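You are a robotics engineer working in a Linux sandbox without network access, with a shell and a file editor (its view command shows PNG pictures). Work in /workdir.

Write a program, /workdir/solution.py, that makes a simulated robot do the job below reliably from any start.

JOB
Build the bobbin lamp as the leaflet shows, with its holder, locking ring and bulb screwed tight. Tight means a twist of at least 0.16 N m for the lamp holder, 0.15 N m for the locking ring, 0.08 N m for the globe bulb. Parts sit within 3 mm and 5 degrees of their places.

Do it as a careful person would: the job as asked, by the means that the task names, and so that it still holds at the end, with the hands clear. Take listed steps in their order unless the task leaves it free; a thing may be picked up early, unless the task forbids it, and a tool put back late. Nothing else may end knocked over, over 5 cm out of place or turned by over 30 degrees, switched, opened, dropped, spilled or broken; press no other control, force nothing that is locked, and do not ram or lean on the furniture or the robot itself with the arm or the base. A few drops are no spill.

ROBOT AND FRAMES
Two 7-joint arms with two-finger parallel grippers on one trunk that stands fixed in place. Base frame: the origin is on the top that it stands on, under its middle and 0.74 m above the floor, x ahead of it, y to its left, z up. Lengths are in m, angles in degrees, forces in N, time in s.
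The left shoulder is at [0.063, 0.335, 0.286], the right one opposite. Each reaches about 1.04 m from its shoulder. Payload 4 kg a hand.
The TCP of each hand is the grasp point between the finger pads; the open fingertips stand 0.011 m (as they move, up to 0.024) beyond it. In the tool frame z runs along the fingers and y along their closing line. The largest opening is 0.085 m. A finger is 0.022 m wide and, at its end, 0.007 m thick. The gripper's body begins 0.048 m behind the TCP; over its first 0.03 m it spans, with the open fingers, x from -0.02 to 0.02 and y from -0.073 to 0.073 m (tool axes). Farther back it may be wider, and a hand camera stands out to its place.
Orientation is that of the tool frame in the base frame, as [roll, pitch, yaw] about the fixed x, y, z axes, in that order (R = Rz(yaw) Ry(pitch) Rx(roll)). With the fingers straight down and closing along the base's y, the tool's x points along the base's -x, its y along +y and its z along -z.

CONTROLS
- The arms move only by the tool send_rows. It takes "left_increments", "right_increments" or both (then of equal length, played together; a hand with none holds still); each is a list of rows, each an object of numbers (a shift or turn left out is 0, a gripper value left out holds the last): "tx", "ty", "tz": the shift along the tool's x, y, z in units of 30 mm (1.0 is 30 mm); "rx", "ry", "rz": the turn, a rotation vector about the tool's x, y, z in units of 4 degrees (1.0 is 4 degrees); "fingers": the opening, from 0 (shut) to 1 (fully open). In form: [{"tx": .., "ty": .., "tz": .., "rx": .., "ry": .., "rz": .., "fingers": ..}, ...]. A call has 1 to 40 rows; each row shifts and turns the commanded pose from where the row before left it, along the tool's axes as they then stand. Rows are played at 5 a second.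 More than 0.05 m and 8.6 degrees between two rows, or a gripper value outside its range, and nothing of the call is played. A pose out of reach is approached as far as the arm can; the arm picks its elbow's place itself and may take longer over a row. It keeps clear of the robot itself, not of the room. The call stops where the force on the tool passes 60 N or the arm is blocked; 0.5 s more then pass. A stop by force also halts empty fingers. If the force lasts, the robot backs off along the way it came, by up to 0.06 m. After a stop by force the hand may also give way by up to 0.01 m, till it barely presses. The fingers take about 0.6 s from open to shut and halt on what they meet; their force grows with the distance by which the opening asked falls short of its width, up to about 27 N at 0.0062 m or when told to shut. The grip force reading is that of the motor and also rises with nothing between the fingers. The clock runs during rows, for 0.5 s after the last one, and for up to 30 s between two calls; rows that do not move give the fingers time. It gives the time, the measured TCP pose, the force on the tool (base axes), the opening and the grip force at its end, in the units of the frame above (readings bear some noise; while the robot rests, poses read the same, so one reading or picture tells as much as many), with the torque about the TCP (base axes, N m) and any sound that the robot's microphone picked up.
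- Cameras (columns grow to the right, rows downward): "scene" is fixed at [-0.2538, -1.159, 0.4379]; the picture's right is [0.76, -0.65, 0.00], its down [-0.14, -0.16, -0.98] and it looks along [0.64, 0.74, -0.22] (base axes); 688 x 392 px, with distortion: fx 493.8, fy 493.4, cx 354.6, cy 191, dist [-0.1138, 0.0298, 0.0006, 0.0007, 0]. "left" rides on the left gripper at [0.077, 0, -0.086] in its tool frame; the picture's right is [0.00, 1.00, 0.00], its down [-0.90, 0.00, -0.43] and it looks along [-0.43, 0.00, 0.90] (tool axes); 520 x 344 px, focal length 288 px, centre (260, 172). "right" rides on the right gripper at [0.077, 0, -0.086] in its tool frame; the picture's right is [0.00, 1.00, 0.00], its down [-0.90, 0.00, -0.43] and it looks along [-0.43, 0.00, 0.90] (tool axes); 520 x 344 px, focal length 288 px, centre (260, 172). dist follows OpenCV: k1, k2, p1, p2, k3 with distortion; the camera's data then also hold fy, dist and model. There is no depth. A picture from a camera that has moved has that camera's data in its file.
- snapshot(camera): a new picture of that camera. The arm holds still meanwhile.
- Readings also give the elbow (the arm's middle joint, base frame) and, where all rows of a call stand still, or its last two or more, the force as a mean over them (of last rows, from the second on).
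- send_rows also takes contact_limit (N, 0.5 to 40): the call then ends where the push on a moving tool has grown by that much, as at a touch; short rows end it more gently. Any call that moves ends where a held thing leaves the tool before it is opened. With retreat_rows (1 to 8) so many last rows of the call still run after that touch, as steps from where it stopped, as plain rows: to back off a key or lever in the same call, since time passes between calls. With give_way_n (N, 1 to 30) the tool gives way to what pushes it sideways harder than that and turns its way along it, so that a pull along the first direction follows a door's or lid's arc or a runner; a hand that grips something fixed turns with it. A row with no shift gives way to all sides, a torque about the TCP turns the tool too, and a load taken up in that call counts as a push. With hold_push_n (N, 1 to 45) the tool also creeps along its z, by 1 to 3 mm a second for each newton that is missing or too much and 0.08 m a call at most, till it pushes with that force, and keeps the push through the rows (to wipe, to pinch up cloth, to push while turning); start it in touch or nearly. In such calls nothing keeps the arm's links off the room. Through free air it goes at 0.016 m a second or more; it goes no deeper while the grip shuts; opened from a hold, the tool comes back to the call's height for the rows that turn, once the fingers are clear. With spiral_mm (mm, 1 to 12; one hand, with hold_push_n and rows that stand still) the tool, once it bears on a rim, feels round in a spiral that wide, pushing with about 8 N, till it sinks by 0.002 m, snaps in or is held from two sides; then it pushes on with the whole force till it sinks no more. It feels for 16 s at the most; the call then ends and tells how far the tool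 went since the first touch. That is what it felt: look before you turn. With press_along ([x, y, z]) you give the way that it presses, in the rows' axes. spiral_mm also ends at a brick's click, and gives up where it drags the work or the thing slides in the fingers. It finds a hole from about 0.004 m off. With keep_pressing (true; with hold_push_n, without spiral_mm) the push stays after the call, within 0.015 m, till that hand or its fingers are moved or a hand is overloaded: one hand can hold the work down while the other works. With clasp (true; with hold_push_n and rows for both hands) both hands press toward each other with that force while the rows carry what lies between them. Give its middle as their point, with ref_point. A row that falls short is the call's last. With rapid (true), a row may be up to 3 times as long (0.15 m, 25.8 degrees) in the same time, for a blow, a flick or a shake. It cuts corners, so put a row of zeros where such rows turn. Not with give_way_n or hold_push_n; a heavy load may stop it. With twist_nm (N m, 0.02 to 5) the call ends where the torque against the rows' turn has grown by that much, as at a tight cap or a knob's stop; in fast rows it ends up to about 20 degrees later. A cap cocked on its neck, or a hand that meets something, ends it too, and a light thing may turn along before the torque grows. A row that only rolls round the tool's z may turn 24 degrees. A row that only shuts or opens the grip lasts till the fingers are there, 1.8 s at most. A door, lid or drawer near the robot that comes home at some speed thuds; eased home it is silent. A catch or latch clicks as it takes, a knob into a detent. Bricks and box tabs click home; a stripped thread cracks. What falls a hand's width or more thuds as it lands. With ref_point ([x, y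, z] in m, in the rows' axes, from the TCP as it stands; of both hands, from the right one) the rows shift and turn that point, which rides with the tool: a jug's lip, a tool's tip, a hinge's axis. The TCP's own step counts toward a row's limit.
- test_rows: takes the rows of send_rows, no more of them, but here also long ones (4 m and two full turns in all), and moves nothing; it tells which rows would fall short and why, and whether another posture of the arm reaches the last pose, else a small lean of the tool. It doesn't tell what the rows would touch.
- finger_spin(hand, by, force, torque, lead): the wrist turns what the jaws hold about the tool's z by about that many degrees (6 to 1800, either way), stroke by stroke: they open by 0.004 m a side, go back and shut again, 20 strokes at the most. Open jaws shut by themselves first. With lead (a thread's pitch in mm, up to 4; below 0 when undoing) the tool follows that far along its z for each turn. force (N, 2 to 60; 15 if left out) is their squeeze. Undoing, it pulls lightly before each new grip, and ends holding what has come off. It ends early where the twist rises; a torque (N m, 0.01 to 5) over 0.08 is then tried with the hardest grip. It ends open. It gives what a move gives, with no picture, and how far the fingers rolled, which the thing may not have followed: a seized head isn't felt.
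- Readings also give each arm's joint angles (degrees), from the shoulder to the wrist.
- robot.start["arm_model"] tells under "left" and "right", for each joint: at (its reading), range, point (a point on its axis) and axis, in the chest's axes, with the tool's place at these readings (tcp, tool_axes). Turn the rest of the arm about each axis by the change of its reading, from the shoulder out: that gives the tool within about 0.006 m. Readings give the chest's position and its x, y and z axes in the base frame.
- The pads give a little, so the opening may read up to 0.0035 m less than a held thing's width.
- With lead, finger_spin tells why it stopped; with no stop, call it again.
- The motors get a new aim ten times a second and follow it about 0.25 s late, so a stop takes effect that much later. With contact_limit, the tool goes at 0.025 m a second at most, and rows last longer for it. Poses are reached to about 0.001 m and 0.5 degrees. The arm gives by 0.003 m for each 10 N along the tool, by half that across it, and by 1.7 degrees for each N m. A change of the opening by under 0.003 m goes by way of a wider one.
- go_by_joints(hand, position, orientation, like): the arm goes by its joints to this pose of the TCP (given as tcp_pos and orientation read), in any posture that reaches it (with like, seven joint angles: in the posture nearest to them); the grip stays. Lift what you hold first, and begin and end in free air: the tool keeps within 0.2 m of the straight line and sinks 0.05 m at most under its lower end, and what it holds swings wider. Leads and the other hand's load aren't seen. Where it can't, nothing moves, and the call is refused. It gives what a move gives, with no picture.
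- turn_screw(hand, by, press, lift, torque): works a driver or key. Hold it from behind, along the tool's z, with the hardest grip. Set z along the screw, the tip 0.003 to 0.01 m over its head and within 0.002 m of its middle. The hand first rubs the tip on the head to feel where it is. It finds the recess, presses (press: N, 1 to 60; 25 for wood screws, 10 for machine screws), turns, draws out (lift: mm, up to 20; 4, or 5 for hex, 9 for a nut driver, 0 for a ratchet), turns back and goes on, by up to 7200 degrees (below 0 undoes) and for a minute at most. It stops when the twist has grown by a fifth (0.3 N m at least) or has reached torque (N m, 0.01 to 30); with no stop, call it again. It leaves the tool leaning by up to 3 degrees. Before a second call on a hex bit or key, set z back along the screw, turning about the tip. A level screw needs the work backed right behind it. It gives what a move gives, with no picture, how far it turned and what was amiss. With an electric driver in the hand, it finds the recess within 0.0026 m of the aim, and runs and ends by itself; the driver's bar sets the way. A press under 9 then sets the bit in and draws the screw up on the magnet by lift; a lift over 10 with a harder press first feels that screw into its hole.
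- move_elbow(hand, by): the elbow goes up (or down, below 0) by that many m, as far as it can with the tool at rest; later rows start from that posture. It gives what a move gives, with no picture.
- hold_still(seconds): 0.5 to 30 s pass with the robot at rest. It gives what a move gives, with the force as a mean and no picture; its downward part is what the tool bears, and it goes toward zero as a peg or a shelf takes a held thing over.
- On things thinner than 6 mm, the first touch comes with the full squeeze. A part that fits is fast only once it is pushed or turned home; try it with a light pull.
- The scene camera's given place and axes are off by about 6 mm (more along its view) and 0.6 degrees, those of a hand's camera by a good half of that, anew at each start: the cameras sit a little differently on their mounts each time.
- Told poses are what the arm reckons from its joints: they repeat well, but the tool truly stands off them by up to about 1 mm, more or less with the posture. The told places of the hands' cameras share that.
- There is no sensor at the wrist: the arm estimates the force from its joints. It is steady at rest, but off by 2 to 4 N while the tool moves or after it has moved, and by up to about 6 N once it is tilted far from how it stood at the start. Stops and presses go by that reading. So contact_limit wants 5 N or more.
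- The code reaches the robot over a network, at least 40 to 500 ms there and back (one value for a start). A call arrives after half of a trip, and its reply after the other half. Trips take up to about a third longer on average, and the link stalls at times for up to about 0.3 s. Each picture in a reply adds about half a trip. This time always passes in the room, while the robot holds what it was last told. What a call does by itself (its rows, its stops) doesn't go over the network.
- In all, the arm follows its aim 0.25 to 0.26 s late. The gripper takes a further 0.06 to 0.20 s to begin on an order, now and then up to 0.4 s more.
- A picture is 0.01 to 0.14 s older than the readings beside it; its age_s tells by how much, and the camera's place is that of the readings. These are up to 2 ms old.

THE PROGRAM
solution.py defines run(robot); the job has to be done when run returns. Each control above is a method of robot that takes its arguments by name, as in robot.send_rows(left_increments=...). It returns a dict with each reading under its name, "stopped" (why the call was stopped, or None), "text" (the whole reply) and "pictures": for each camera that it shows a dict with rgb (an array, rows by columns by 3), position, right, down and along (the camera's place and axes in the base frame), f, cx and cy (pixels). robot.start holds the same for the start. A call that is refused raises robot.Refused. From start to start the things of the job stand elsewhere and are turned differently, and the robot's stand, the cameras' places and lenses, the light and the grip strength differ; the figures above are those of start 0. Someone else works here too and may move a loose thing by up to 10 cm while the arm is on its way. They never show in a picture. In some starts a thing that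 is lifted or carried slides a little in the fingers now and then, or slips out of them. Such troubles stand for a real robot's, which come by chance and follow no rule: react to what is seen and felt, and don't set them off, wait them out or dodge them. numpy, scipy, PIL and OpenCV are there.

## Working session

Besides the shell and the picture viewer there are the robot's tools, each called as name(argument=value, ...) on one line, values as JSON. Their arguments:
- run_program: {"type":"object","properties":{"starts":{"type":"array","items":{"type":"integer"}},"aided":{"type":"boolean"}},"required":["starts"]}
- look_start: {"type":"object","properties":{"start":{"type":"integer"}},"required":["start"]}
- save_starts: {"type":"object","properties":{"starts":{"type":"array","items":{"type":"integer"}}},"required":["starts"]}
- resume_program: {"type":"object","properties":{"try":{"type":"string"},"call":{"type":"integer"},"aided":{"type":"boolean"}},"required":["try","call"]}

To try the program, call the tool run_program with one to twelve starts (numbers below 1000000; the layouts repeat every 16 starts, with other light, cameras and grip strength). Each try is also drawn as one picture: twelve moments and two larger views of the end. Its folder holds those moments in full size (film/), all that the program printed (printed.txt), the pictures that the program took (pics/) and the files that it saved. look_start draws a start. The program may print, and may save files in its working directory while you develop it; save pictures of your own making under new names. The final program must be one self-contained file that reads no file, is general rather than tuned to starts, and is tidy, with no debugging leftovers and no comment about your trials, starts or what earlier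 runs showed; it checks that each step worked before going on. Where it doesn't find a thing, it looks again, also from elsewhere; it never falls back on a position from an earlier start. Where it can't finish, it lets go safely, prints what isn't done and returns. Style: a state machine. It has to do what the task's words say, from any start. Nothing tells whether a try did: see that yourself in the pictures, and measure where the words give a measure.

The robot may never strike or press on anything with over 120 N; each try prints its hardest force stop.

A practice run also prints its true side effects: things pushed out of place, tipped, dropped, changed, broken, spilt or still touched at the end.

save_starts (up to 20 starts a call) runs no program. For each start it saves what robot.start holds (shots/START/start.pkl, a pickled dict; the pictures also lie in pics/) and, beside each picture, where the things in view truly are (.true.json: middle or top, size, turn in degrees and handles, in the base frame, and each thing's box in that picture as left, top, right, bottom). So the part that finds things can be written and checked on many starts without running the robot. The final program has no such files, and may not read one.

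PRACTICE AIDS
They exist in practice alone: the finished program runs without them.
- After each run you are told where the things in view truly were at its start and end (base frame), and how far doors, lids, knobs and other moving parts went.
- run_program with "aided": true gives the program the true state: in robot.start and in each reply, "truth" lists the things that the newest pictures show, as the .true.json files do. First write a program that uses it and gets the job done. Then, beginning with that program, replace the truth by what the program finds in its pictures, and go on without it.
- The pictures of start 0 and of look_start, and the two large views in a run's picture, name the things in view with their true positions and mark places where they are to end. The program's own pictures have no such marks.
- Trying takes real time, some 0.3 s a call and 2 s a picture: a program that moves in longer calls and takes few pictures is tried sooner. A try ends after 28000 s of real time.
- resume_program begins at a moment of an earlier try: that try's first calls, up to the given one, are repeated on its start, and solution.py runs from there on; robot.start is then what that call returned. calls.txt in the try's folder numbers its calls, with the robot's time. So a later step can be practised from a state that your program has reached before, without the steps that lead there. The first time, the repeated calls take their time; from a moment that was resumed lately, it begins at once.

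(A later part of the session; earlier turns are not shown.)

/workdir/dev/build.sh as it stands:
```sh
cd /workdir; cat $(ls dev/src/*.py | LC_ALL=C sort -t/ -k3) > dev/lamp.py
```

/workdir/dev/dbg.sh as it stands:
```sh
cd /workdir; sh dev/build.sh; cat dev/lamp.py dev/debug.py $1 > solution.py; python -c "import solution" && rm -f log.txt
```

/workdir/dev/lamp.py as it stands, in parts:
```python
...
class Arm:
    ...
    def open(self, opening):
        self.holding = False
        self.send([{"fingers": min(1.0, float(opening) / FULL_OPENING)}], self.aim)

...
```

run_program(starts=[1000,1001,1002,1003,1004,1005,1006,1007,1008,1009,1010,1011], aided=false)

```text
start 1000: the program ran to its end; ended at 743 s after 289 calls; force stops 0; side effects: none; picture: runs/032_start1000/film.png
truly, at the start (base frame, m): wooden bobbin middle [0.694, -0.081, 0.022], turned -114.0 degrees; brass spacer middle [0.45, -0.276, 0.024], turned 0.0 degrees; wooden bobbin middle [0.537, -0.04, 0.022], turned -177.0 degrees; brass spacer middle [0.39, -0.276, 0.024], turned 0.0 degrees; wooden bobbin middle [0.197, -0.187, 0.022], turned 55.0 degrees; brass spacer middle [0.33, -0.276, 0.024], turned 0.0 degrees; wooden bobbin middle [0.26, -0.019, 0.016], turned 125.0 degrees; brass spacer middle [0.27, -0.276, 0.024], turned 0.0 degrees; wooden bobbin middle [0.528, -0.343, 0.016], turned -77.0 degrees; neck collar middle [0.339, -0.064, 0.018], turned -169.0 degrees; leaf shade middle [0.975, -0.135, 0.061], turned 69.0 degrees; lamp holder middle [0.519, -0.27, 0.041], turned 110.0 degrees; locking ring middle [0.861, -0.302, 0.018], turned 44.0 degrees; globe bulb middle [0.634, -0.35, 0.038], turned -86.0 degrees; lamp leaflet middle [0.499, 0.164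, 0.133], turned -2.0 degrees; lamp plinth middle [0.58, -0.151, 0.103], turned 0.0 degrees
truly, at the end (base frame, m): wooden bobbin middle [0.579, -0.151, 0.05], turned -123.0 degrees; brass spacer middle [0.58, -0.15, 0.064], turned -3.0 degrees; wooden bobbin middle [0.58, -0.151, 0.078], turned 159.0 degrees; brass spacer middle [0.58, -0.151, 0.092], turned 9.0 degrees; wooden bobbin middle [0.58, -0.151, 0.106], turned 69.0 degrees; brass spacer middle [0.58, -0.151, 0.119], turned -21.0 degrees; wooden bobbin middle [0.58, -0.151, 0.133], turned 18.0 degrees; brass spacer middle [0.579, -0.151, 0.147], turned 4.0 degrees; wooden bobbin middle [0.579, -0.151, 0.161], turned 2.0 degrees; leaf shade middle [0.58, -0.151, 0.241], turned 107.0 degrees; lamp holder middle [0.58, -0.151, 0.214], turned 112.0 degrees; locking ring middle [0.58, -0.151, 0.226], turned 35.0 degrees; globe bulb middle [0.58, -0.151, 0.263], turned -69.0 degrees; lamp leaflet middle [0.499, 0.164, 0.133], turned -2.0 degrees; lamp plinth middle [0.58, -0.151, 0.103], turned -3.0 degrees
The lamp is built.

start 1001: the program ran to its end; ended at 792 s after 290 calls; force stops 0; side effects: none; picture: runs/032_start1001/film.png
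truly, at the start (base frame, m): wooden bobbin middle [0.182, -0.212, 0.022], turned 38.0 degrees; brass spacer middle [0.45, -0.276, 0.024], turned 0.0 degrees; wooden bobbin middle [0.54, -0.022, 0.018], turned -65.0 degrees; brass spacer middle [0.39, -0.276, 0.024], turned 0.0 degrees; wooden bobbin middle [0.604, -0.27, 0.022], turned 154.0 degrees; brass spacer middle [0.33, -0.276, 0.024], turned 0.0 degrees; wooden bobbin middle [0.331, -0.146, 0.022], turned -101.0 degrees; brass spacer middle [0.27, -0.276, 0.024], turned 0.0 degrees; wooden bobbin middle [0.517, -0.249, 0.022], turned -140.0 degrees; neck collar middle [0.6, -0.367, 0.006], turned 68.0 degrees; leaf shade middle [0.973, -0.11, 0.061], turned -107.0 degrees; lamp holder middle [0.701, -0.316, 0.041], turned -19.0 degrees; locking ring middle [0.789, -0.152, 0.018], turned -74.0 degrees; globe bulb middle [0.737, -0.043, 0.05], turned -7.0 degrees; lamp leaflet middle [0.58, 0.172, 0.133], turned 6.0 degrees; lamp plinth middle [0.58, -0.151, 0.103], turned 0.0 degrees
truly, at the end (base frame, m): wooden bobbin middle [0.58, -0.151, 0.05], turned -87.0 degrees; brass spacer middle [0.58, -0.151, 0.064], turned 3.0 degrees; wooden bobbin middle [0.58, -0.151, 0.078], turned -117.0 degrees; brass spacer middle [0.581, -0.152, 0.092], turned 8.0 degrees; wooden bobbin middle [0.58, -0.151, 0.106], turned 146.0 degrees; brass spacer middle [0.58, -0.151, 0.119], turned 11.0 degrees; wooden bobbin middle [0.58, -0.151, 0.133], turned -109.0 degrees; brass spacer middle [0.58, -0.151, 0.147], turned 47.0 degrees; wooden bobbin middle [0.58, -0.152, 0.161], turned -137.0 degrees; neck collar middle [0.58, -0.152, 0.177], turned 72.0 degrees; leaf shade middle [0.58, -0.151, 0.241], turned -20.0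 degrees; lamp holder middle [0.58, -0.151, 0.214], turned -17.0 degrees; locking ring middle [0.58, -0.151, 0.226], turned -88.0 degrees; globe bulb middle [0.58, -0.151, 0.263], turned -1.0 degrees; lamp leaflet middle [0.58, 0.172, 0.133], turned 6.0 degrees; lamp plinth middle [0.58, -0.151, 0.103], turned -3.0 degrees
The lamp is built.

start 1002: the program ran to its end; ended at 757 s after 288 calls; force stops 0; side effects: none; picture: runs/032_start1002/film.png
truly, at the start (base frame, m): wooden bobbin middle [0.398, -0.075, 0.022], turned -68.0 degrees; brass spacer middle [0.45, -0.276, 0.024], turned 0.0 degrees; wooden bobbin middle [0.185, -0.295, 0.022], turned -76.0 degrees; brass spacer middle [0.39, -0.276, 0.024], turned 0.0 degrees; wooden bobbin middle [0.64, -0.038, 0.022], turned 107.0 degrees; brass spacer middle [0.33, -0.276, 0.024], turned 0.0 degrees; wooden bobbin middle [0.48, -0.015, 0.015], turned 128.0 degrees; brass spacer middle [0.27, -0.276, 0.024], turned 0.0 degrees; wooden bobbin middle [0.24, -0.189, 0.022], turned 136.0 degrees; neck collar middle [0.46, -0.318, 0.018], turned -93.0 degrees; leaf shade middle [0.932, -0.121, 0.061], turned -85.0 degrees; lamp holder middle [0.485, -0.109, 0.041], turned -93.0 degrees; locking ring middle [0.733, -0.265, 0.018], turned -139.0 degrees; globe bulb middle [0.788, -0.148, 0.05], turned -85.0 degrees; lamp plinth middle [0.58, -0.151, 0.103], turned 0.0 degrees; lamp leaflet middle [0.693, 0.158, 0.133], turned 8.0 degrees
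truly, at the end (base frame, m): wooden bobbin middle [0.58, -0.151, 0.05], turned -171.0 degrees; brass spacer middle [0.58, -0.151, 0.064], turned 42.0 degrees; wooden bobbin middle [0.581, -0.151, 0.078], turned -138.0 degrees; brass spacer middle [0.581, -0.151, 0.092], turned 12.0 degrees; wooden bobbin middle [0.581, -0.151, 0.106], turned 102.0 degrees; brass spacer middle [0.58, -0.151, 0.119], turned 1.0 degrees; wooden bobbin middle [0.58, -0.151, 0.133], turned 38.0 degrees; brass spacer middle [0.581, -0.151, 0.147], turned 28.0 degrees; wooden bobbin middle [0.58, -0.152, 0.161], turned 107.0 degrees; neck collar middle [0.58, -0.152, 0.177], turned -91.0 degrees; leaf shade middle [0.58, -0.151, 0.241], turned -65.0 degrees; lamp holder middle [0.58, -0.151, 0.214], turned -101.0 degrees; locking ring middle [0.58, -0.151, 0.226], turned -149.0 degrees; globe bulb middle [0.58, -0.151, 0.263], turned -82.0 degrees; lamp plinth middle [0.58, -0.151, 0.103], turned -3.0 degrees
The lamp is built.

start 1003: the program ran to its end; ended at 746 s after 292 calls; force stops 0; side effects: none; picture: runs/032_start1003/film.png
truly, at the start (base frame, m): wooden bobbin middle [0.558, -0.033, 0.022], turned 85.0 degrees; brass spacer middle [0.45, -0.276, 0.024], turned 0.0 degrees; wooden bobbin middle [0.254, -0.339, 0.018], turned 126.0 degrees; brass spacer middle [0.39, -0.276, 0.024], turned 0.0 degrees; wooden bobbin middle [0.469, -0.175, 0.022], turned -92.0 degrees; brass spacer middle [0.33, -0.276, 0.024], turned 0.0 degrees; wooden bobbin middle [0.397, -0.075, 0.022], turned 166.0 degrees; brass spacer middle [0.27, -0.276, 0.024], turned 0.0 degrees; wooden bobbin middle [0.195, -0.216, 0.022], turned -1.0 degrees; neck collar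 middle [0.337, -0.033, 0.018], turned -105.0 degrees; leaf shade middle [0.893, -0.067, 0.061], turned -128.0 degrees; lamp holder middle [0.884, -0.26, 0.041], turned -167.0 degrees; locking ring middle [0.764, -0.357, 0.006], turned -53.0 degrees; globe bulb middle [0.68, -0.165, 0.05], turned 78.0 degrees; lamp leaflet middle [0.518, 0.167, 0.133], turned -17.0 degrees; lamp plinth middle [0.58, -0.151, 0.103], turned 0.0 degrees
truly, at the end (base frame, m): wooden bobbin middle [0.58, -0.15, 0.05], turned 11.0 degrees; brass spacer middle [0.58, -0.151, 0.064], turned -20.0 degrees; wooden bobbin middle [0.58, -0.15, 0.078], turned -99.0 degrees; brass spacer middle [0.58, -0.15, 0.092], turned 9.0 degrees; wooden bobbin middle [0.58, -0.15, 0.106], turned -120.0 degrees; brass spacer middle [0.58, -0.15, 0.119], turned 0.0 degrees; wooden bobbin middle [0.58, -0.15, 0.133], turned 161.0 degrees; brass spacer middle [0.581, -0.15, 0.147], turned 5.0 degrees; wooden bobbin middle [0.58, -0.15, 0.161], turned 27.0 degrees; leaf shade middle [0.58, -0.151, 0.241], turned -107.0 degrees; lamp holder middle [0.58, -0.151, 0.214], turned -163.0 degrees; locking ring middle [0.58, -0.151, 0.226], turned -126.0 degrees; globe bulb middle [0.58, -0.151, 0.263], turned 71.0 degrees; lamp leaflet middle [0.518, 0.167, 0.133], turned -17.0 degrees; lamp plinth middle [0.58, -0.151, 0.103], turned -3.0 degrees
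The lamp is built.

start 1004: the program ran to its end; ended at 549 s after 304 calls; force stops 10, the hardest at 85 N; side effects: none; picture: runs/032_start1004/film.png
truly, at the start (base frame, m): wooden bobbin middle [0.46, -0.02, 0.018], turned -68.0 degrees; brass spacer middle [0.45, -0.276, 0.024], turned 0.0 degrees; wooden bobbin middle [0.195, -0.163, 0.022], turned -99.0 degrees; brass spacer middle [0.39, -0.276, 0.024], turned 0.0 degrees; wooden bobbin middle [0.296, -0.117, 0.022], turned 58.0 degrees; brass spacer middle [0.33, -0.276, 0.024], turned 0.0 degrees; wooden bobbin middle [0.516, -0.353, 0.01], turned -147.0 degrees; brass spacer middle [0.27, -0.276, 0.024], turned 0.0 degrees; wooden bobbin middle [0.405, -0.328, 0.022], turned -71.0 degrees; neck collar middle [0.212, -0.105, 0.018], turned -55.0 degrees; leaf shade middle [0.92, -0.064, 0.06], turned -99.0 degrees; lamp holder middle [0.582, -0.33, 0.041], turned 108.0 degrees; locking ring middle [0.824, -0.258, 0.018], turned -95.0 degrees; globe bulb middle [0.536, -0.046, 0.05], turned 102.0 degrees; lamp leaflet middle [0.561, 0.142, 0.133], turned 6.0 degrees; lamp plinth middle [0.58, -0.151, 0.103], turned 0.0 degrees
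truly, at the end (base frame, m): wooden bobbin middle [0.725, -0.027, 0.05], turned -51.0 degrees; brass spacer middle [0.726, -0.024, 0.064], turned 19.0 degrees; wooden bobbin middle [0.726, -0.021, 0.077], turned -161.0 degrees; brass spacer middle [0.726, -0.018, 0.091], turned 40.0 degrees; wooden bobbin middle [0.726, -0.015, 0.104], turned 38.0 degrees; brass spacer middle [0.726, -0.012, 0.118], turned 8.0 degrees; wooden bobbin middle [0.726, -0.008, 0.131], turned 131.0 degrees; brass spacer middle [0.726, -0.005, 0.145], turned 41.0 degrees; wooden bobbin middle [0.726, -0.001, 0.158], turned -103.0 degrees; leaf shade middle [0.92, -0.063, 0.06], turned -99.0 degrees; lamp holder middle [0.565, -0.199, 0.032], turned 159.0 degrees; locking ring middle [0.824, -0.258, 0.018], turned -95.0 degrees; globe bulb middle [0.536, -0.046, 0.05], turned 102.0 degrees; lamp leaflet middle [0.561, 0.142, 0.133], turned 6.0 degrees
lamp holder: it does not go on
lamp holder: it does not go on
lamp holder: the arm does not get through
lamp holder: the arm does not get through
lamp holder: the arm does not get through
lamp holder: the arm does not get through
lamp holder: the arm does not get through
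lamp holder: the arm does not get through
lamp holder: the fingers met something on the way down
lamp holder: the fingers met something on the way down
lamp holder: it does not get tight
Stopped, as the lamp holder went wrong too often. Not done: lamp holder, shade, locking ring, globe bulb.

start 1005: the program ran to its end; ended at 833 s after 307 calls; force stops 0; side effects: none; picture: runs/032_start1005/film.png
truly, at the start (base frame, m): wooden bobbin middle [0.172, -0.273, 0.019], turned -9.0 degrees; brass spacer middle [0.45, -0.276, 0.024], turned 0.0 degrees; wooden bobbin middle [0.391, -0.1, 0.022], turned -5.0 degrees; brass spacer middle [0.39, -0.276, 0.024], turned 0.0 degrees; wooden bobbin middle [0.488, -0.341, 0.017], turned 0.0 degrees; brass spacer middle [0.33, -0.276, 0.024], turned 0.0 degrees; wooden bobbin middle [0.302, -0.036, 0.022], turned -13.0 degrees; brass spacer middle [0.27, -0.276, 0.024], turned 0.0 degrees; wooden bobbin middle [0.181, -0.109, 0.022], turned 5.0 degrees; neck collar middle [0.636, -0.317, 0.018], turned 50.0 degrees; leaf shade middle [0.903, -0.272, 0.061], turned -131.0 degrees; lamp holder middle [0.524, 0.043, 0.019], turned -1.0 degrees; locking ring middle [0.69, -0.153, 0.018], turned -109.0 degrees; globe bulb middle [0.537, -0.274, 0.05], turned 22.0 degrees; lamp leaflet middle [0.632, 0.19, 0.133], turned 11.0 degrees; lamp plinth middle [0.58, -0.151, 0.103], turned 0.0 degrees
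truly, at the end (base frame, m): wooden bobbin middle [0.58, -0.152, 0.05], turned -96.0 degrees; brass spacer middle [0.581, -0.152, 0.064], turned -12.0 degrees; wooden bobbin middle [0.58, -0.152, 0.078], turned -19.0 degrees; brass spacer middle [0.581, -0.152, 0.092], turned 16.0 degrees; wooden bobbin middle [0.581, -0.151, 0.106], turned 112.0 degrees; brass spacer middle [0.581, -0.151, 0.119], turned -18.0 degrees; wooden bobbin middle [0.581, -0.151, 0.133], turned -30.0 degrees; brass spacer middle [0.581, -0.151, 0.147], turned 3.0 degrees; wooden bobbin middle [0.581, -0.152, 0.161], turned -33.0 degrees; neck collar middle [0.58, -0.152, 0.177], turned 51.0 degrees; leaf shade middle [0.58, -0.151, 0.241], turned -114.0 degrees; lamp holder middle [0.58, -0.151, 0.214], turned 15.0 degrees; locking ring middle [0.58, -0.151, 0.226], turned -119.0 degrees; globe bulb middle [0.58, -0.151, 0.263], turned -152.0 degrees; lamp leaflet middle [0.632, 0.19, 0.133], turned 11.0 degrees; lamp plinth middle [0.58, -0.151, 0.103], turned -3.0 degrees
The lamp is built.

start 1006: the program ran to its end; ended at 825 s after 301 calls; force stops 0; side effects: none; picture: runs/032_start1006/film.png
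truly, at the start (base frame, m): wooden bobbin middle [0.311, -0.086, 0.022], turned 20.0 degrees; brass spacer middle [0.45, -0.276, 0.024], turned 0.0 degrees; wooden bobbin middle [0.42, -0.328, 0.022], turned -94.0 degrees; brass spacer middle [0.39, -0.276, 0.024], turned 0.0 degrees; wooden bobbin middle [0.638, -0.012, 0.015], turned 85.0 degrees; brass spacer middle [0.33, -0.276, 0.024], turned 0.0 degrees; wooden bobbin middle [0.514, -0.045, 0.022], turned 178.0 degrees; brass spacer middle [0.27, -0.276, 0.024], turned 0.0 degrees; wooden bobbin middle [0.189, -0.081, 0.022], turned 99.0 degrees; leaf shade middle [0.964, -0.174, 0.061], turned -73.0 degrees; lamp holder middle [0.748, -0.076, 0.041], turned -21.0 degrees; locking ring middle [0.538, -0.301, 0.018], turned 51.0 degrees; globe bulb middle [0.466, -0.171, 0.05], turned 177.0 degrees; lamp leaflet middle [0.699, 0.163, 0.133], turned -11.0 degrees; lamp plinth middle [0.58, -0.151, 0.103], turned 0.0 degrees; lamp board middle [0.58, -0.181, 0.015], turned 0.0 degrees
truly, at the end (base frame, m): wooden bobbin middle [0.58, -0.15, 0.05], turned -115.0 degrees; wooden bobbin middle [0.581, -0.151, 0.078], turned 36.0 degrees; wooden bobbin middle [0.58, -0.151, 0.106], turned 76.0 degrees; brass spacer middle [0.58, -0.151, 0.119], turned -9.0 degrees; wooden bobbin middle [0.58, -0.15, 0.133], turned -178.0 degrees; brass spacer middle [0.58, -0.15, 0.147], turned 12.0 degrees; leaf shade middle [0.58, -0.151, 0.241], turned -36.0 degrees; lamp holder middle [0.58, -0.151, 0.214], turned -28.0 degrees; locking ring middle [0.58, -0.151, 0.226], turned 122.0 degrees; globe bulb middle [0.58, -0.151, 0.263], turned -37.0 degrees; lamp plinth middle [0.58, -0.151, 0.103], turned -3.0 degrees
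cream bobbin: it slipped out of the fingers
The lamp is built.

start 1007: the program ran to its end; ended at 759 s after 306 calls; force stops 0; side effects: none; picture: runs/032_start1007/film.png
truly, at the start (base frame, m): wooden bobbin middle [0.398, -0.016, 0.016], turned -175.0 degrees; brass spacer middle [0.45, -0.276, 0.024], turned 0.0 degrees; wooden bobbin middle [0.225, -0.117, 0.022], turned 64.0 degrees; brass spacer middle [0.39, -0.276, 0.024], turned 0.0 degrees; wooden bobbin middle [0.212, -0.264, 0.022], turned -45.0 degrees; brass spacer middle [0.33, -0.276, 0.024], turned 0.0 degrees; wooden bobbin middle [0.361, -0.09, 0.022], turned -8.0 degrees; brass spacer middle [0.27, -0.276, 0.024], turned 0.0 degrees; wooden bobbin middle [0.244, -0.02, 0.016], turned 41.0 degrees; neck collar middle [0.556, -0.053, 0.018], turned -20.0 degrees; leaf shade middle [0.958, -0.074, 0.058], turned -149.0 degrees; lamp holder middle [0.872, -0.321, 0.041], turned -155.0 degrees; locking ring middle [0.62, -0.263, 0.018], turned -150.0 degrees; globe bulb middle [0.528, -0.289, 0.05], turned -32.0 degrees; lamp leaflet middle [0.541, 0.169, 0.133], turned -12.0 degrees; lamp board middle [0.58, -0.181, 0.015], turned 0.0 degrees
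truly, at the end (base frame, m): wooden bobbin middle [0.58, -0.152, 0.05], turned 149.0 degrees; brass spacer middle [0.58, -0.151, 0.064], turned -34.0 degrees; wooden bobbin middle [0.58, -0.152, 0.078], turned 47.0 degrees; brass spacer middle [0.58, -0.152, 0.092], turned 11.0 degrees; wooden bobbin middle [0.579, -0.151, 0.106], turned 0.0 degrees; brass spacer middle [0.58, -0.151, 0.119], turned -18.0 degrees; wooden bobbin middle [0.58, -0.151, 0.133], turned -17.0 degrees; brass spacer middle [0.58, -0.151, 0.147], turned 9.0 degrees; wooden bobbin middle [0.58, -0.152, 0.161], turned -17.0 degrees; neck collar middle [0.58, -0.152, 0.177], turned -77.0 degrees; leaf shade middle [0.58, -0.152, 0.241], turned -61.0 degrees; locking ring middle [0.58, -0.151, 0.226], turned 162.0 degrees; globe bulb middle [0.58, -0.151, 0.263], turned 63.0 degrees; lamp leaflet middle [0.541, 0.169, 0.133], turned -12.0 degrees; lamp plinth middle [0.58, -0.151, 0.103], turned -3.0 degrees
blue bobbin: it slipped out of the fingers
The lamp is built.

start 1008: the program ran to its end; ended at 479 s after 267 calls; force stops 0; side effects: none; picture: runs/032_start1008/film.png
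truly, at the start (base frame, m): wooden bobbin middle [0.533, -0.025, 0.02], turned 65.0 degrees; brass spacer middle [0.45, -0.276, 0.024], turned 0.0 degrees; wooden bobbin middle [0.28, -0.048, 0.022], turned 160.0 degrees; brass spacer middle [0.39, -0.276, 0.024], turned 0.0 degrees; wooden bobbin middle [0.366, -0.133, 0.022], turned 138.0 degrees; brass spacer middle [0.33, -0.276, 0.024], turned 0.0 degrees; wooden bobbin middle [0.646, -0.29, 0.022], turned -61.0 degrees; brass spacer middle [0.27, -0.276, 0.024], turned 0.0 degrees; wooden bobbin middle [0.391, -0.022, 0.017], turned -178.0 degrees; neck collar middle [0.483, -0.368, 0.006], turned 142.0 degrees; leaf shade middle [0.943, -0.08, 0.06], turned -38.0 degrees; lamp holder middle [0.911, -0.246, 0.041], turned 13.0 degrees; locking ring middle [0.515, -0.299, 0.018], turned 40.0 degrees; globe bulb middle [0.624, -0.046, 0.05], turned 8.0 degrees; lamp leaflet middle [0.605, 0.181, 0.133], turned 2.0 degrees; lamp plinth middle [0.58, -0.151, 0.103], turned 0.0 degrees
truly, at the end (base frame, m): wooden bobbin middle [0.579, -0.151, 0.05], turned 58.0 degrees; brass spacer middle [0.579, -0.151, 0.064], turned -11.0 degrees; wooden bobbin middle [0.579, -0.151, 0.078], turned 169.0 degrees; brass spacer middle [0.579, -0.151, 0.092], turned 8.0 degrees; wooden bobbin middle [0.58, -0.151, 0.106], turned 162.0 degrees; brass spacer middle [0.579, -0.151, 0.119], turned 11.0 degrees; wooden bobbin middle [0.58, -0.151, 0.133], turned -37.0 degrees; brass spacer middle [0.579, -0.151, 0.147], turned 7.0 degrees; wooden bobbin middle [0.579, -0.151, 0.161], turned 76.0 degrees; neck collar middle [0.522, -0.279, 0.023], turned -151.0 degrees; leaf shade middle [0.943, -0.08, 0.06], turned -37.0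 degrees; lamp holder middle [0.911, -0.246, 0.041], turned 13.0 degrees; locking ring middle [0.515, -0.307, 0.018], turned 41.0 degrees; globe bulb middle [0.624, -0.046, 0.05], turned 8.0 degrees; lamp leaflet middle [0.605, 0.181, 0.133], turned 2.0 degrees; lamp plinth middle [0.579, -0.151, 0.103], turned 0.0 degrees
third spacer: it slipped out of the fingers
third spacer: it slipped out of the fingers
third spacer: the grip missed
neck collar: it slipped out of the fingers
neck collar: no free grasp, looking again
neck collar: no free grasp, looking again
neck collar: no free grasp, looking again
neck collar: no free grasp, looking again
neck collar: no free grasp, looking again
neck collar: no free grasp, looking again
neck collar: no free grasp, looking again
neck collar: no free grasp, looking again
neck collar: no free grasp, looking again
neck collar: no free grasp, looking again
Stopped, as the neck collar went wrong too often. Not done: neck collar, lamp holder, shade, locking ring, globe bulb.

start 1009: the program ran to its end; ended at 765 s after 289 calls; force stops 0; side effects: none; picture: runs/032_start1009/film.png
truly, at the start (base frame, m): wooden bobbin middle [0.21, -0.263, 0.022], turned -176.0 degrees; brass spacer middle [0.45, -0.276, 0.024], turned 0.0 degrees; wooden bobbin middle [0.459, -0.108, 0.022], turned 61.0 degrees; brass spacer middle [0.39, -0.276, 0.024], turned 0.0 degrees; wooden bobbin middle [0.658, -0.341, 0.017], turned 0.0 degrees; brass spacer middle [0.33, -0.276, 0.024], turned 0.0 degrees; wooden bobbin middle [0.561, -0.34, 0.017], turned 18.0 degrees; brass spacer middle [0.27, -0.276, 0.024], turned 0.0 degrees; wooden bobbin middle [0.326, -0.094, 0.022], turned -26.0 degrees; neck collar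 middle [0.26, -0.362, 0.006], turned 154.0 degrees; leaf shade middle [0.866, -0.072, 0.061], turned -105.0 degrees; lamp holder middle [0.732, -0.344, 0.029], turned 67.0 degrees; locking ring middle [0.698, -0.082, 0.018], turned -145.0 degrees; globe bulb middle [0.546, -0.254, 0.05], turned -117.0 degrees; lamp plinth middle [0.58, -0.151, 0.103], turned 0.0 degrees; lamp board middle [0.58, -0.181, 0.015], turned 0.0 degrees
truly, at the end (base frame, m): wooden bobbin middle [0.58, -0.15, 0.05], turned -139.0 degrees; brass spacer middle [0.579, -0.151, 0.064], turned -50.0 degrees; wooden bobbin middle [0.579, -0.151, 0.078], turned 70.0 degrees; brass spacer middle [0.58, -0.151, 0.092], turned 10.0 degrees; wooden bobbin middle [0.58, -0.15, 0.106], turned 98.0 degrees; brass spacer middle [0.58, -0.151, 0.119], turned -13.0 degrees; wooden bobbin middle [0.58, -0.15, 0.133], turned 125.0 degrees; brass spacer middle [0.58, -0.151, 0.147], turned 2.0 degrees; wooden bobbin middle [0.579, -0.15, 0.161], turned -16.0 degrees; leaf shade middle [0.58, -0.151, 0.241], turned -104.0 degrees; lamp holder middle [0.58, -0.151, 0.214], turned 49.0 degrees; locking ring middle [0.58, -0.151, 0.226], turned 37.0 degrees; globe bulb middle [0.58, -0.151, 0.263], turned -135.0 degrees; lamp leaflet middle [0.578, 0.212, 0.133], turned 8.0 degrees; lamp plinth middle [0.58, -0.151, 0.103], turned -3.0 degrees
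The lamp is built.

start 1010: the program ran to its end; ended at 729 s after 286 calls; force stops 0; side effects: none; picture: runs/032_start1010/film.png
truly, at the start (base frame, m): wooden bobbin middle [0.401, -0.36, 0.01], turned -118.0 degrees; brass spacer middle [0.45, -0.276, 0.024], turned 0.0 degrees; wooden bobbin middle [0.267, -0.361, 0.01], turned -143.0 degrees; brass spacer middle [0.39, -0.276, 0.024], turned 0.0 degrees; wooden bobbin middle [0.577, -0.018, 0.016], turned 144.0 degrees; brass spacer middle [0.33, -0.276, 0.024], turned 0.0 degrees; wooden bobbin middle [0.509, -0.294, 0.022], turned -142.0 degrees; brass spacer middle [0.27, -0.276, 0.024], turned 0.0 degrees; wooden bobbin middle [0.195, -0.319, 0.022], turned 120.0 degrees; neck collar middle [0.252, -0.2, 0.018], turned -120.0 degrees; leaf shade middle [0.972, -0.144, 0.061], turned -110.0 degrees; lamp holder middle [0.645, -0.052, 0.041], turned 178.0 degrees; locking ring middle [0.603, -0.337, 0.016], turned 22.0 degrees; globe bulb middle [0.756, -0.363, 0.038], turned 67.0 degrees; lamp plinth middle [0.58, -0.151, 0.103], turned 0.0 degrees; lamp leaflet middle [0.532, 0.193, 0.133], turned -6.0 degrees
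truly, at the end (base frame, m): wooden bobbin middle [0.58, -0.152, 0.05], turned 129.0 degrees; brass spacer middle [0.58, -0.15, 0.064], turned 6.0 degrees; wooden bobbin middle [0.58, -0.151, 0.078], turned -121.0 degrees; brass spacer middle [0.58, -0.151, 0.092], turned 89.0 degrees; wooden bobbin middle [0.58, -0.151, 0.106], turned 83.0 degrees; brass spacer middle [0.58, -0.15, 0.119], turned 4.0 degrees; wooden bobbin middle [0.58, -0.151, 0.133], turned -140.0 degrees; brass spacer middle [0.58, -0.151, 0.147], turned 4.0 degrees; wooden bobbin middle [0.58, -0.151, 0.161], turned 62.0 degrees; neck collar middle [0.58, -0.15, 0.177], turned -129.0 degrees; leaf shade middle [0.58, -0.151, 0.241], turned -70.0 degrees; lamp holder middle [0.58, -0.151, 0.214], turned 169.0 degrees; locking ring middle [0.58, -0.151, 0.226], turned 98.0 degrees; globe bulb middle [0.58, -0.151, 0.263], turned 81.0 degrees; lamp leaflet middle [0.532, 0.193, 0.133], turned -6.0 degrees; lamp plinth middle [0.58, -0.151, 0.103], turned -3.0 degrees
The lamp is built.

start 1011: the program ran to its end; ended at 726 s after 289 calls; force stops 0; side effects: none; picture: runs/032_start1011/film.png
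truly, at the start (base frame, m): wooden bobbin middle [0.201, -0.269, 0.022], turned 80.0 degrees; brass spacer middle [0.45, -0.276, 0.024], turned 0.0 degrees; wooden bobbin middle [0.185, -0.139, 0.022], turned -46.0 degrees; brass spacer middle [0.39, -0.276, 0.024], turned 0.0 degrees; wooden bobbin middle [0.265, -0.034, 0.022], turned -21.0 degrees; brass spacer middle [0.33, -0.276, 0.024], turned 0.0 degrees; wooden bobbin middle [0.598, -0.359, 0.01], turned 155.0 degrees; brass spacer middle [0.27, -0.276, 0.024], turned 0.0 degrees; wooden bobbin middle [0.429, -0.011, 0.01], turned 128.0 degrees; neck collar middle [0.257, -0.33, 0.018], turned -39.0 degrees; leaf shade middle [0.937, -0.203, 0.061], turned -88.0 degrees; lamp holder middle [0.69, -0.344, 0.029], turned -138.0 degrees; locking ring middle [0.746, -0.087, 0.018], turned -9.0 degrees; globe bulb middle [0.584, -0.043, 0.05], turned -127.0 degrees; lamp leaflet middle [0.634, 0.139, 0.133], turned 1.0 degrees; lamp plinth middle [0.58, -0.151, 0.103], turned 0.0 degrees
truly, at the end (base frame, m): wooden bobbin middle [0.581, -0.152, 0.05], turned -12.0 degrees; brass spacer middle [0.581, -0.151, 0.064], turned -12.0 degrees; wooden bobbin middle [0.581, -0.151, 0.078], turned -44.0 degrees; brass spacer middle [0.581, -0.151, 0.092], turned -23.0 degrees; wooden bobbin middle [0.58, -0.151, 0.106], turned -31.0 degrees; wooden bobbin middle [0.58, -0.151, 0.133], turned 101.0 degrees; brass spacer middle [0.58, -0.151, 0.147], turned 6.0 degrees; wooden bobbin middle [0.581, -0.151, 0.161], turned 49.0 degrees; leaf shade middle [0.58, -0.151, 0.241], turned -56.0 degrees; lamp holder middle [0.58, -0.151, 0.214], turned -156.0 degrees; locking ring middle [0.58, -0.151, 0.226], turned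 20.0 degrees; globe bulb middle [0.58, -0.151, 0.263], turned -113.0 degrees; lamp leaflet middle [0.634, 0.139, 0.133], turned 1.0 degrees; lamp plinth middle [0.58, -0.151, 0.103], turned -3.0 degrees
The lamp is built.
```

```bash
cd /workdir; ls runs/032_start1004 runs/032_start1004/pics | head -30; wc -l runs/032_start1004/calls.txt; sed -n 185,260p runs/032_start1004/calls.txt | cut -c1-260
```

```text
runs/032_start1004:
calls.txt
film
film.png
pics
printed.txt
solution.py

runs/032_start1004/pics:
000_left.json
000_left.png
000_right.json
000_right.png
000_scene.json
000_scene.png
006_right.json
006_right.png
008_right.json
008_right.png
011_right.json
011_right.png
013_right.json
013_right.png
016_right.json
016_right.png
018_right.json
018_right.png
021_right.json
021_right.png
025_right.json
304 runs/032_start1004/calls.txt
185 315.4 s send_rows
186 315.5 s snapshot
187 318.5 s send_rows
188 318.6 s snapshot
189 319.8 s send_rows
190 320.8 s send_rows
191 322.6 s send_rows
192 326.6 s send_rows
193 326.6 s snapshot
194 327.9 s send_rows
195 328.6 s send_rows
196 331.2 s send_rows
197 332.8 s send_rows
198 333.7 s send_rows
199 334.7 s send_rows
200 334.8 s snapshot
201 337.7 s send_rows
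202 337.8 s snapshot
203 339.8 s send_rows
204 339.9 s snapshot
205 343.2 s send_rows
206 343.2 s snapshot
207 344.2 s send_rows
208 345.4 s send_rows
209 347.0 s send_rows
210 349.6 s send_rows
211 349.7 s snapshot
212 351.1 s send_rows
213 351.9 s send_rows
214 354.3 s send_rows
215 371.4 s send_rows
216 372.6 s send_rows
217 375.4 s send_rows
218 375.5 s snapshot
219 377.7 s send_rows
220 378.5 s send_rows
221 380.2 s send_rows
222 397.1 s send_rows
223 398.5 s send_rows
224 401.3 s send_rows
225 403.2 s send_rows
226 405.2 s send_rows
227 406.7 s send_rows
228 409.2 s send_rows
229 410.7 s send_rows
230 412.3 s send_rows
231 413.8 s send_rows
232 417.0 s send_rows
233 418.1 s send_rows
234 420.0 s send_rows
235 421.9 s send_rows
236 424.4 s send_rows
237 425.5 s send_rows
238 427.6 s send_rows
239 428.5 s send_rows
240 431.2 s send_rows
241 432.2 s send_rows
242 434.1 s send_rows
243 435.3 s send_rows
244 439.3 s send_rows
245 440.5 s send_rows
246 441.9 s send_rows
247 443.0 s send_rows
248 446.1 s send_rows
249 447.4 s send_rows
250 448.5 s send_rows
251 450.3 s send_rows
252 455.9 s send_rows
253 456.0 s snapshot
254 461.0 s send_rows
255 461.0 s snapshot
256 463.5 s send_rows
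257 463.6 s snapshot
258 467.0 s send_rows
259 467.1 s snapshot
260 472.7 s send_rows
```

View /workdir/runs/032_start1004/film.png

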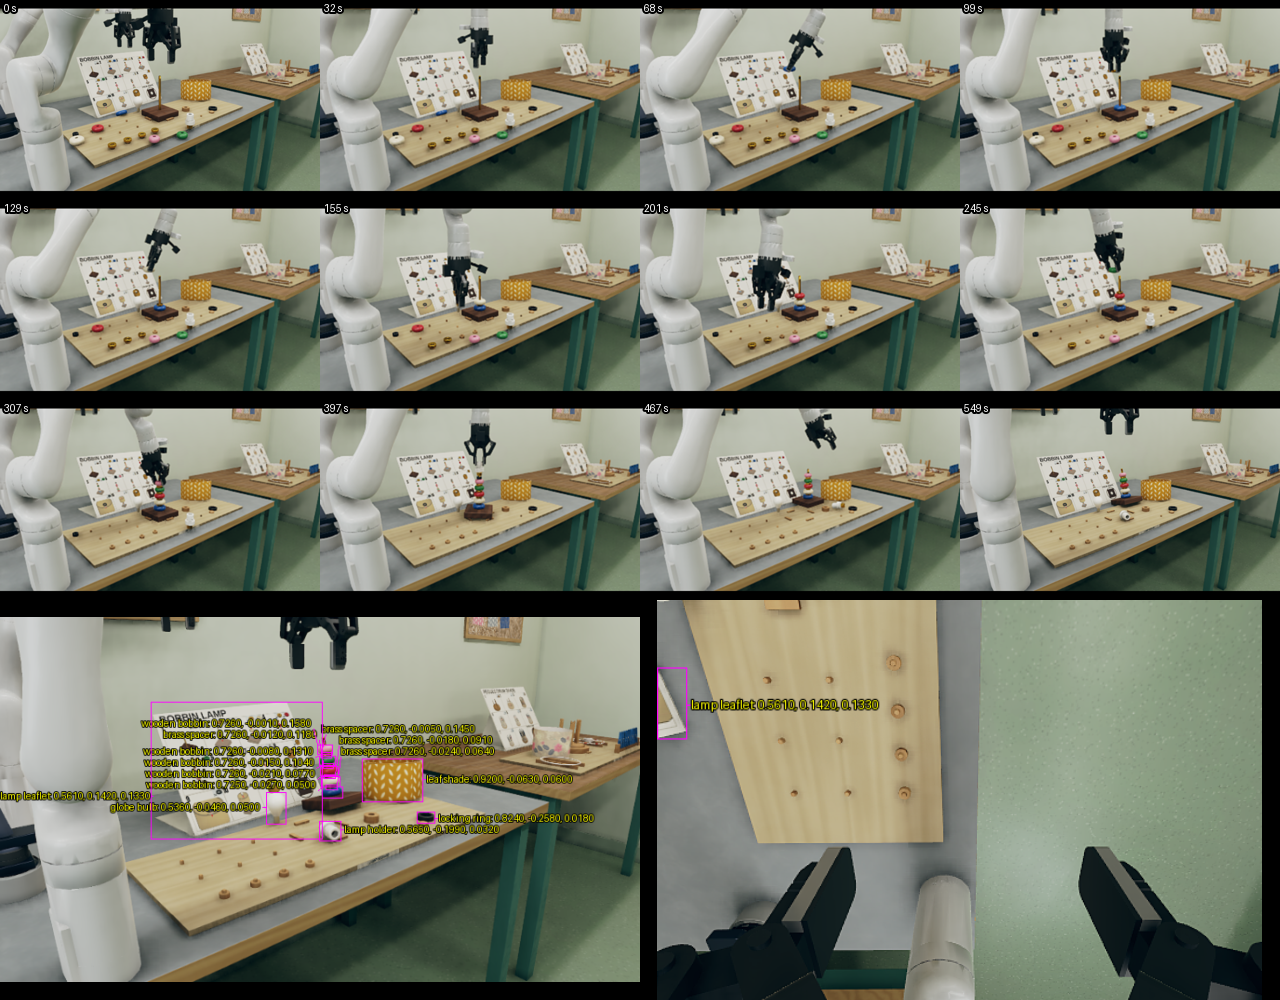

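```bash
cd /workdir && ls runs/032_start1004/pics | grep png | tail -28 | tr '\n' ' '; python - <<'E'
from PIL import Image
import glob
fs=sorted(glob.glob('runs/032_start1004/pics/*_right.png'))
fs=[f for f in fs if 195<=int(f.split('/')[-1][:3])<=222]
print(fs)
ims=[Image.open(f) for f in fs]
W=Image.new('RGB',(520*3,344*2))
for i,m in enumerate(ims[:6]): W.paste(m,(520*(i%3),344*(i//3)))
W.save('pics/a.png')
E
sh dev/dbg.sh; ls runs/032_start1004/film
```

```text
195_right.png 198_right.png 203_right.png 211_right.png 213_right.png 215_right.png 217_right.png 223_right.png 230_right.png 232_right.png 234_right.png 236_right.png 242_right.png 250_right.png 288_right.png 290_right.png 292_right.png 295_right.png 297_right.png 299_right.png 303_right.png 305_right.png 310_right.png 312_right.png 314_right.png 316_right.png 318_right.png 323_right.png ['runs/032_start1004/pics/195_right.png', 'runs/032_start1004/pics/198_right.png', 'runs/032_start1004/pics/203_right.png', 'runs/032_start1004/pics/211_right.png', 'runs/032_start1004/pics/213_right.png', 'runs/032_start1004/pics/215_right.png', 'runs/032_start1004/pics/217_right.png']
00_0s.png
01_32s.png
02_68s.png
03_99s.png
04_129s.png
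05_155s.png
06_201s.png
07_245s.png
08_307s.png
09_397s.png
10_467s.png
11_549s.png
```

View /workdir/pics/a.png

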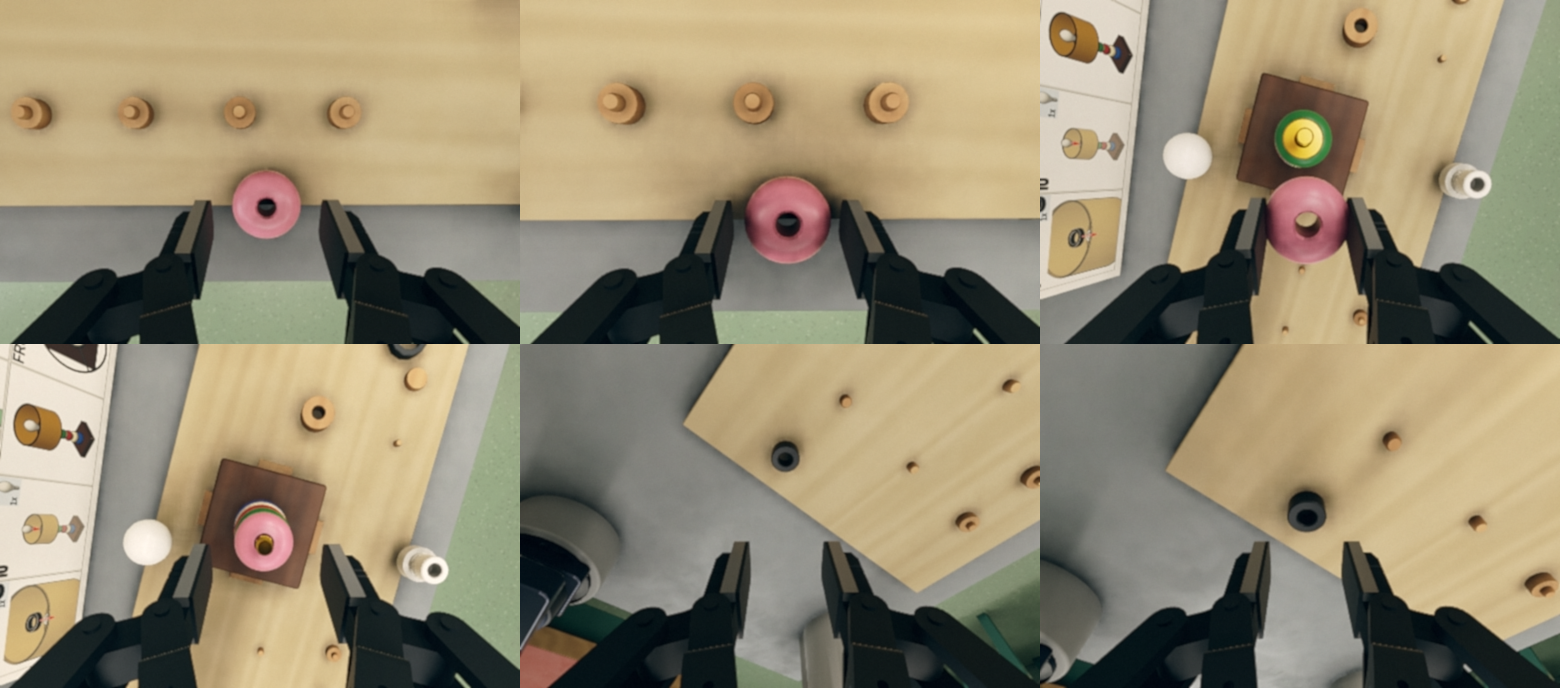

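run_program(starts=[1004,1008], aided=true)

```text
start 1004: the program ran to its end; ended at 726 s after 290 calls; force stops 0; side effects: none; picture: runs/033_start1004/film.png
truly, at the start (base frame, m): wooden bobbin middle [0.46, -0.02, 0.018], turned -68.0 degrees; brass spacer middle [0.45, -0.276, 0.024], turned 0.0 degrees; wooden bobbin middle [0.195, -0.163, 0.022], turned -99.0 degrees; brass spacer middle [0.39, -0.276, 0.024], turned 0.0 degrees; wooden bobbin middle [0.296, -0.117, 0.022], turned 58.0 degrees; brass spacer middle [0.33, -0.276, 0.024], turned 0.0 degrees; wooden bobbin middle [0.516, -0.353, 0.01], turned -147.0 degrees; brass spacer middle [0.27, -0.276, 0.024], turned 0.0 degrees; wooden bobbin middle [0.405, -0.328, 0.022], turned -71.0 degrees; neck collar middle [0.212, -0.105, 0.018], turned -55.0 degrees; leaf shade middle [0.92, -0.064, 0.06], turned -99.0 degrees; lamp holder middle [0.582, -0.33, 0.041], turned 108.0 degrees; locking ring middle [0.824, -0.258, 0.018], turned -95.0 degrees; globe bulb middle [0.536, -0.046, 0.05], turned 102.0 degrees; lamp leaflet middle [0.561, 0.142, 0.133], turned 6.0 degrees; lamp plinth middle [0.58, -0.151, 0.103], turned 0.0 degrees
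truly, at the end (base frame, m): wooden bobbin middle [0.58, -0.151, 0.05], turned -52.0 degrees; brass spacer middle [0.579, -0.151, 0.064], turned 19.0 degrees; wooden bobbin middle [0.579, -0.151, 0.078], turned -71.0 degrees; brass spacer middle [0.579, -0.151, 0.092], turned -54.0 degrees; wooden bobbin middle [0.579, -0.151, 0.106], turned 44.0 degrees; brass spacer middle [0.579, -0.151, 0.119], turned 14.0 degrees; wooden bobbin middle [0.58, -0.151, 0.133], turned 147.0 degrees; brass spacer middle [0.579, -0.151, 0.147], turned 35.0 degrees; wooden bobbin middle [0.579, -0.151, 0.161], turned -148.0 degrees; leaf shade middle [0.58, -0.151, 0.241], turned -71.0 degrees; locking ring middle [0.58, -0.151, 0.226], turned -103.0 degrees; globe bulb middle [0.58, -0.151, 0.263], turned 105.0 degrees; lamp leaflet middle [0.561, 0.142, 0.133], turned 6.0 degrees; lamp plinth middle [0.58, -0.151, 0.103], turned -3.0 degrees
The lamp is built.

start 1008: the program ran to its end; ended at 790 s after 291 calls; force stops 0; side effects: none; picture: runs/033_start1008/film.png
truly, at the start (base frame, m): wooden bobbin middle [0.533, -0.025, 0.02], turned 65.0 degrees; brass spacer middle [0.45, -0.276, 0.024], turned 0.0 degrees; wooden bobbin middle [0.28, -0.048, 0.022], turned 160.0 degrees; brass spacer middle [0.39, -0.276, 0.024], turned 0.0 degrees; wooden bobbin middle [0.366, -0.133, 0.022], turned 138.0 degrees; brass spacer middle [0.33, -0.276, 0.024], turned 0.0 degrees; wooden bobbin middle [0.646, -0.29, 0.022], turned -61.0 degrees; brass spacer middle [0.27, -0.276, 0.024], turned 0.0 degrees; wooden bobbin middle [0.391, -0.022, 0.017], turned -178.0 degrees; neck collar middle [0.483, -0.368, 0.006], turned 142.0 degrees; leaf shade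 middle [0.943, -0.08, 0.06], turned -38.0 degrees; lamp holder middle [0.911, -0.246, 0.041], turned 13.0 degrees; locking ring middle [0.515, -0.299, 0.018], turned 40.0 degrees; globe bulb middle [0.624, -0.046, 0.05], turned 8.0 degrees; lamp leaflet middle [0.605, 0.181, 0.133], turned 2.0 degrees; lamp plinth middle [0.58, -0.151, 0.103], turned 0.0 degrees
truly, at the end (base frame, m): wooden bobbin middle [0.58, -0.151, 0.05], turned 63.0 degrees; brass spacer middle [0.579, -0.151, 0.064], turned -18.0 degrees; wooden bobbin middle [0.58, -0.151, 0.078], turned 168.0 degrees; brass spacer middle [0.58, -0.152, 0.092], turned 7.0 degrees; wooden bobbin middle [0.58, -0.151, 0.106], turned 160.0 degrees; brass spacer middle [0.579, -0.151, 0.119], turned 28.0 degrees; wooden bobbin middle [0.579, -0.151, 0.133], turned -49.0 degrees; brass spacer middle [0.58, -0.152, 0.147], turned 1.0 degrees; wooden bobbin middle [0.579, -0.151, 0.161], turned 72.0 degrees; neck collar middle [0.579, -0.151, 0.177], turned 162.0 degrees; leaf shade middle [0.58, -0.151, 0.241], turned -11.0 degrees; lamp holder middle [0.58, -0.151, 0.214], turned 15.0 degrees; locking ring middle [0.58, -0.151, 0.226], turned 127.0 degrees; globe bulb middle [0.58, -0.151, 0.263], turned 13.0 degrees; lamp leaflet middle [0.605, 0.181, 0.133], turned 2.0 degrees; lamp plinth middle [0.58, -0.151, 0.103], turned -3.0 degrees
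The lamp is built.
```

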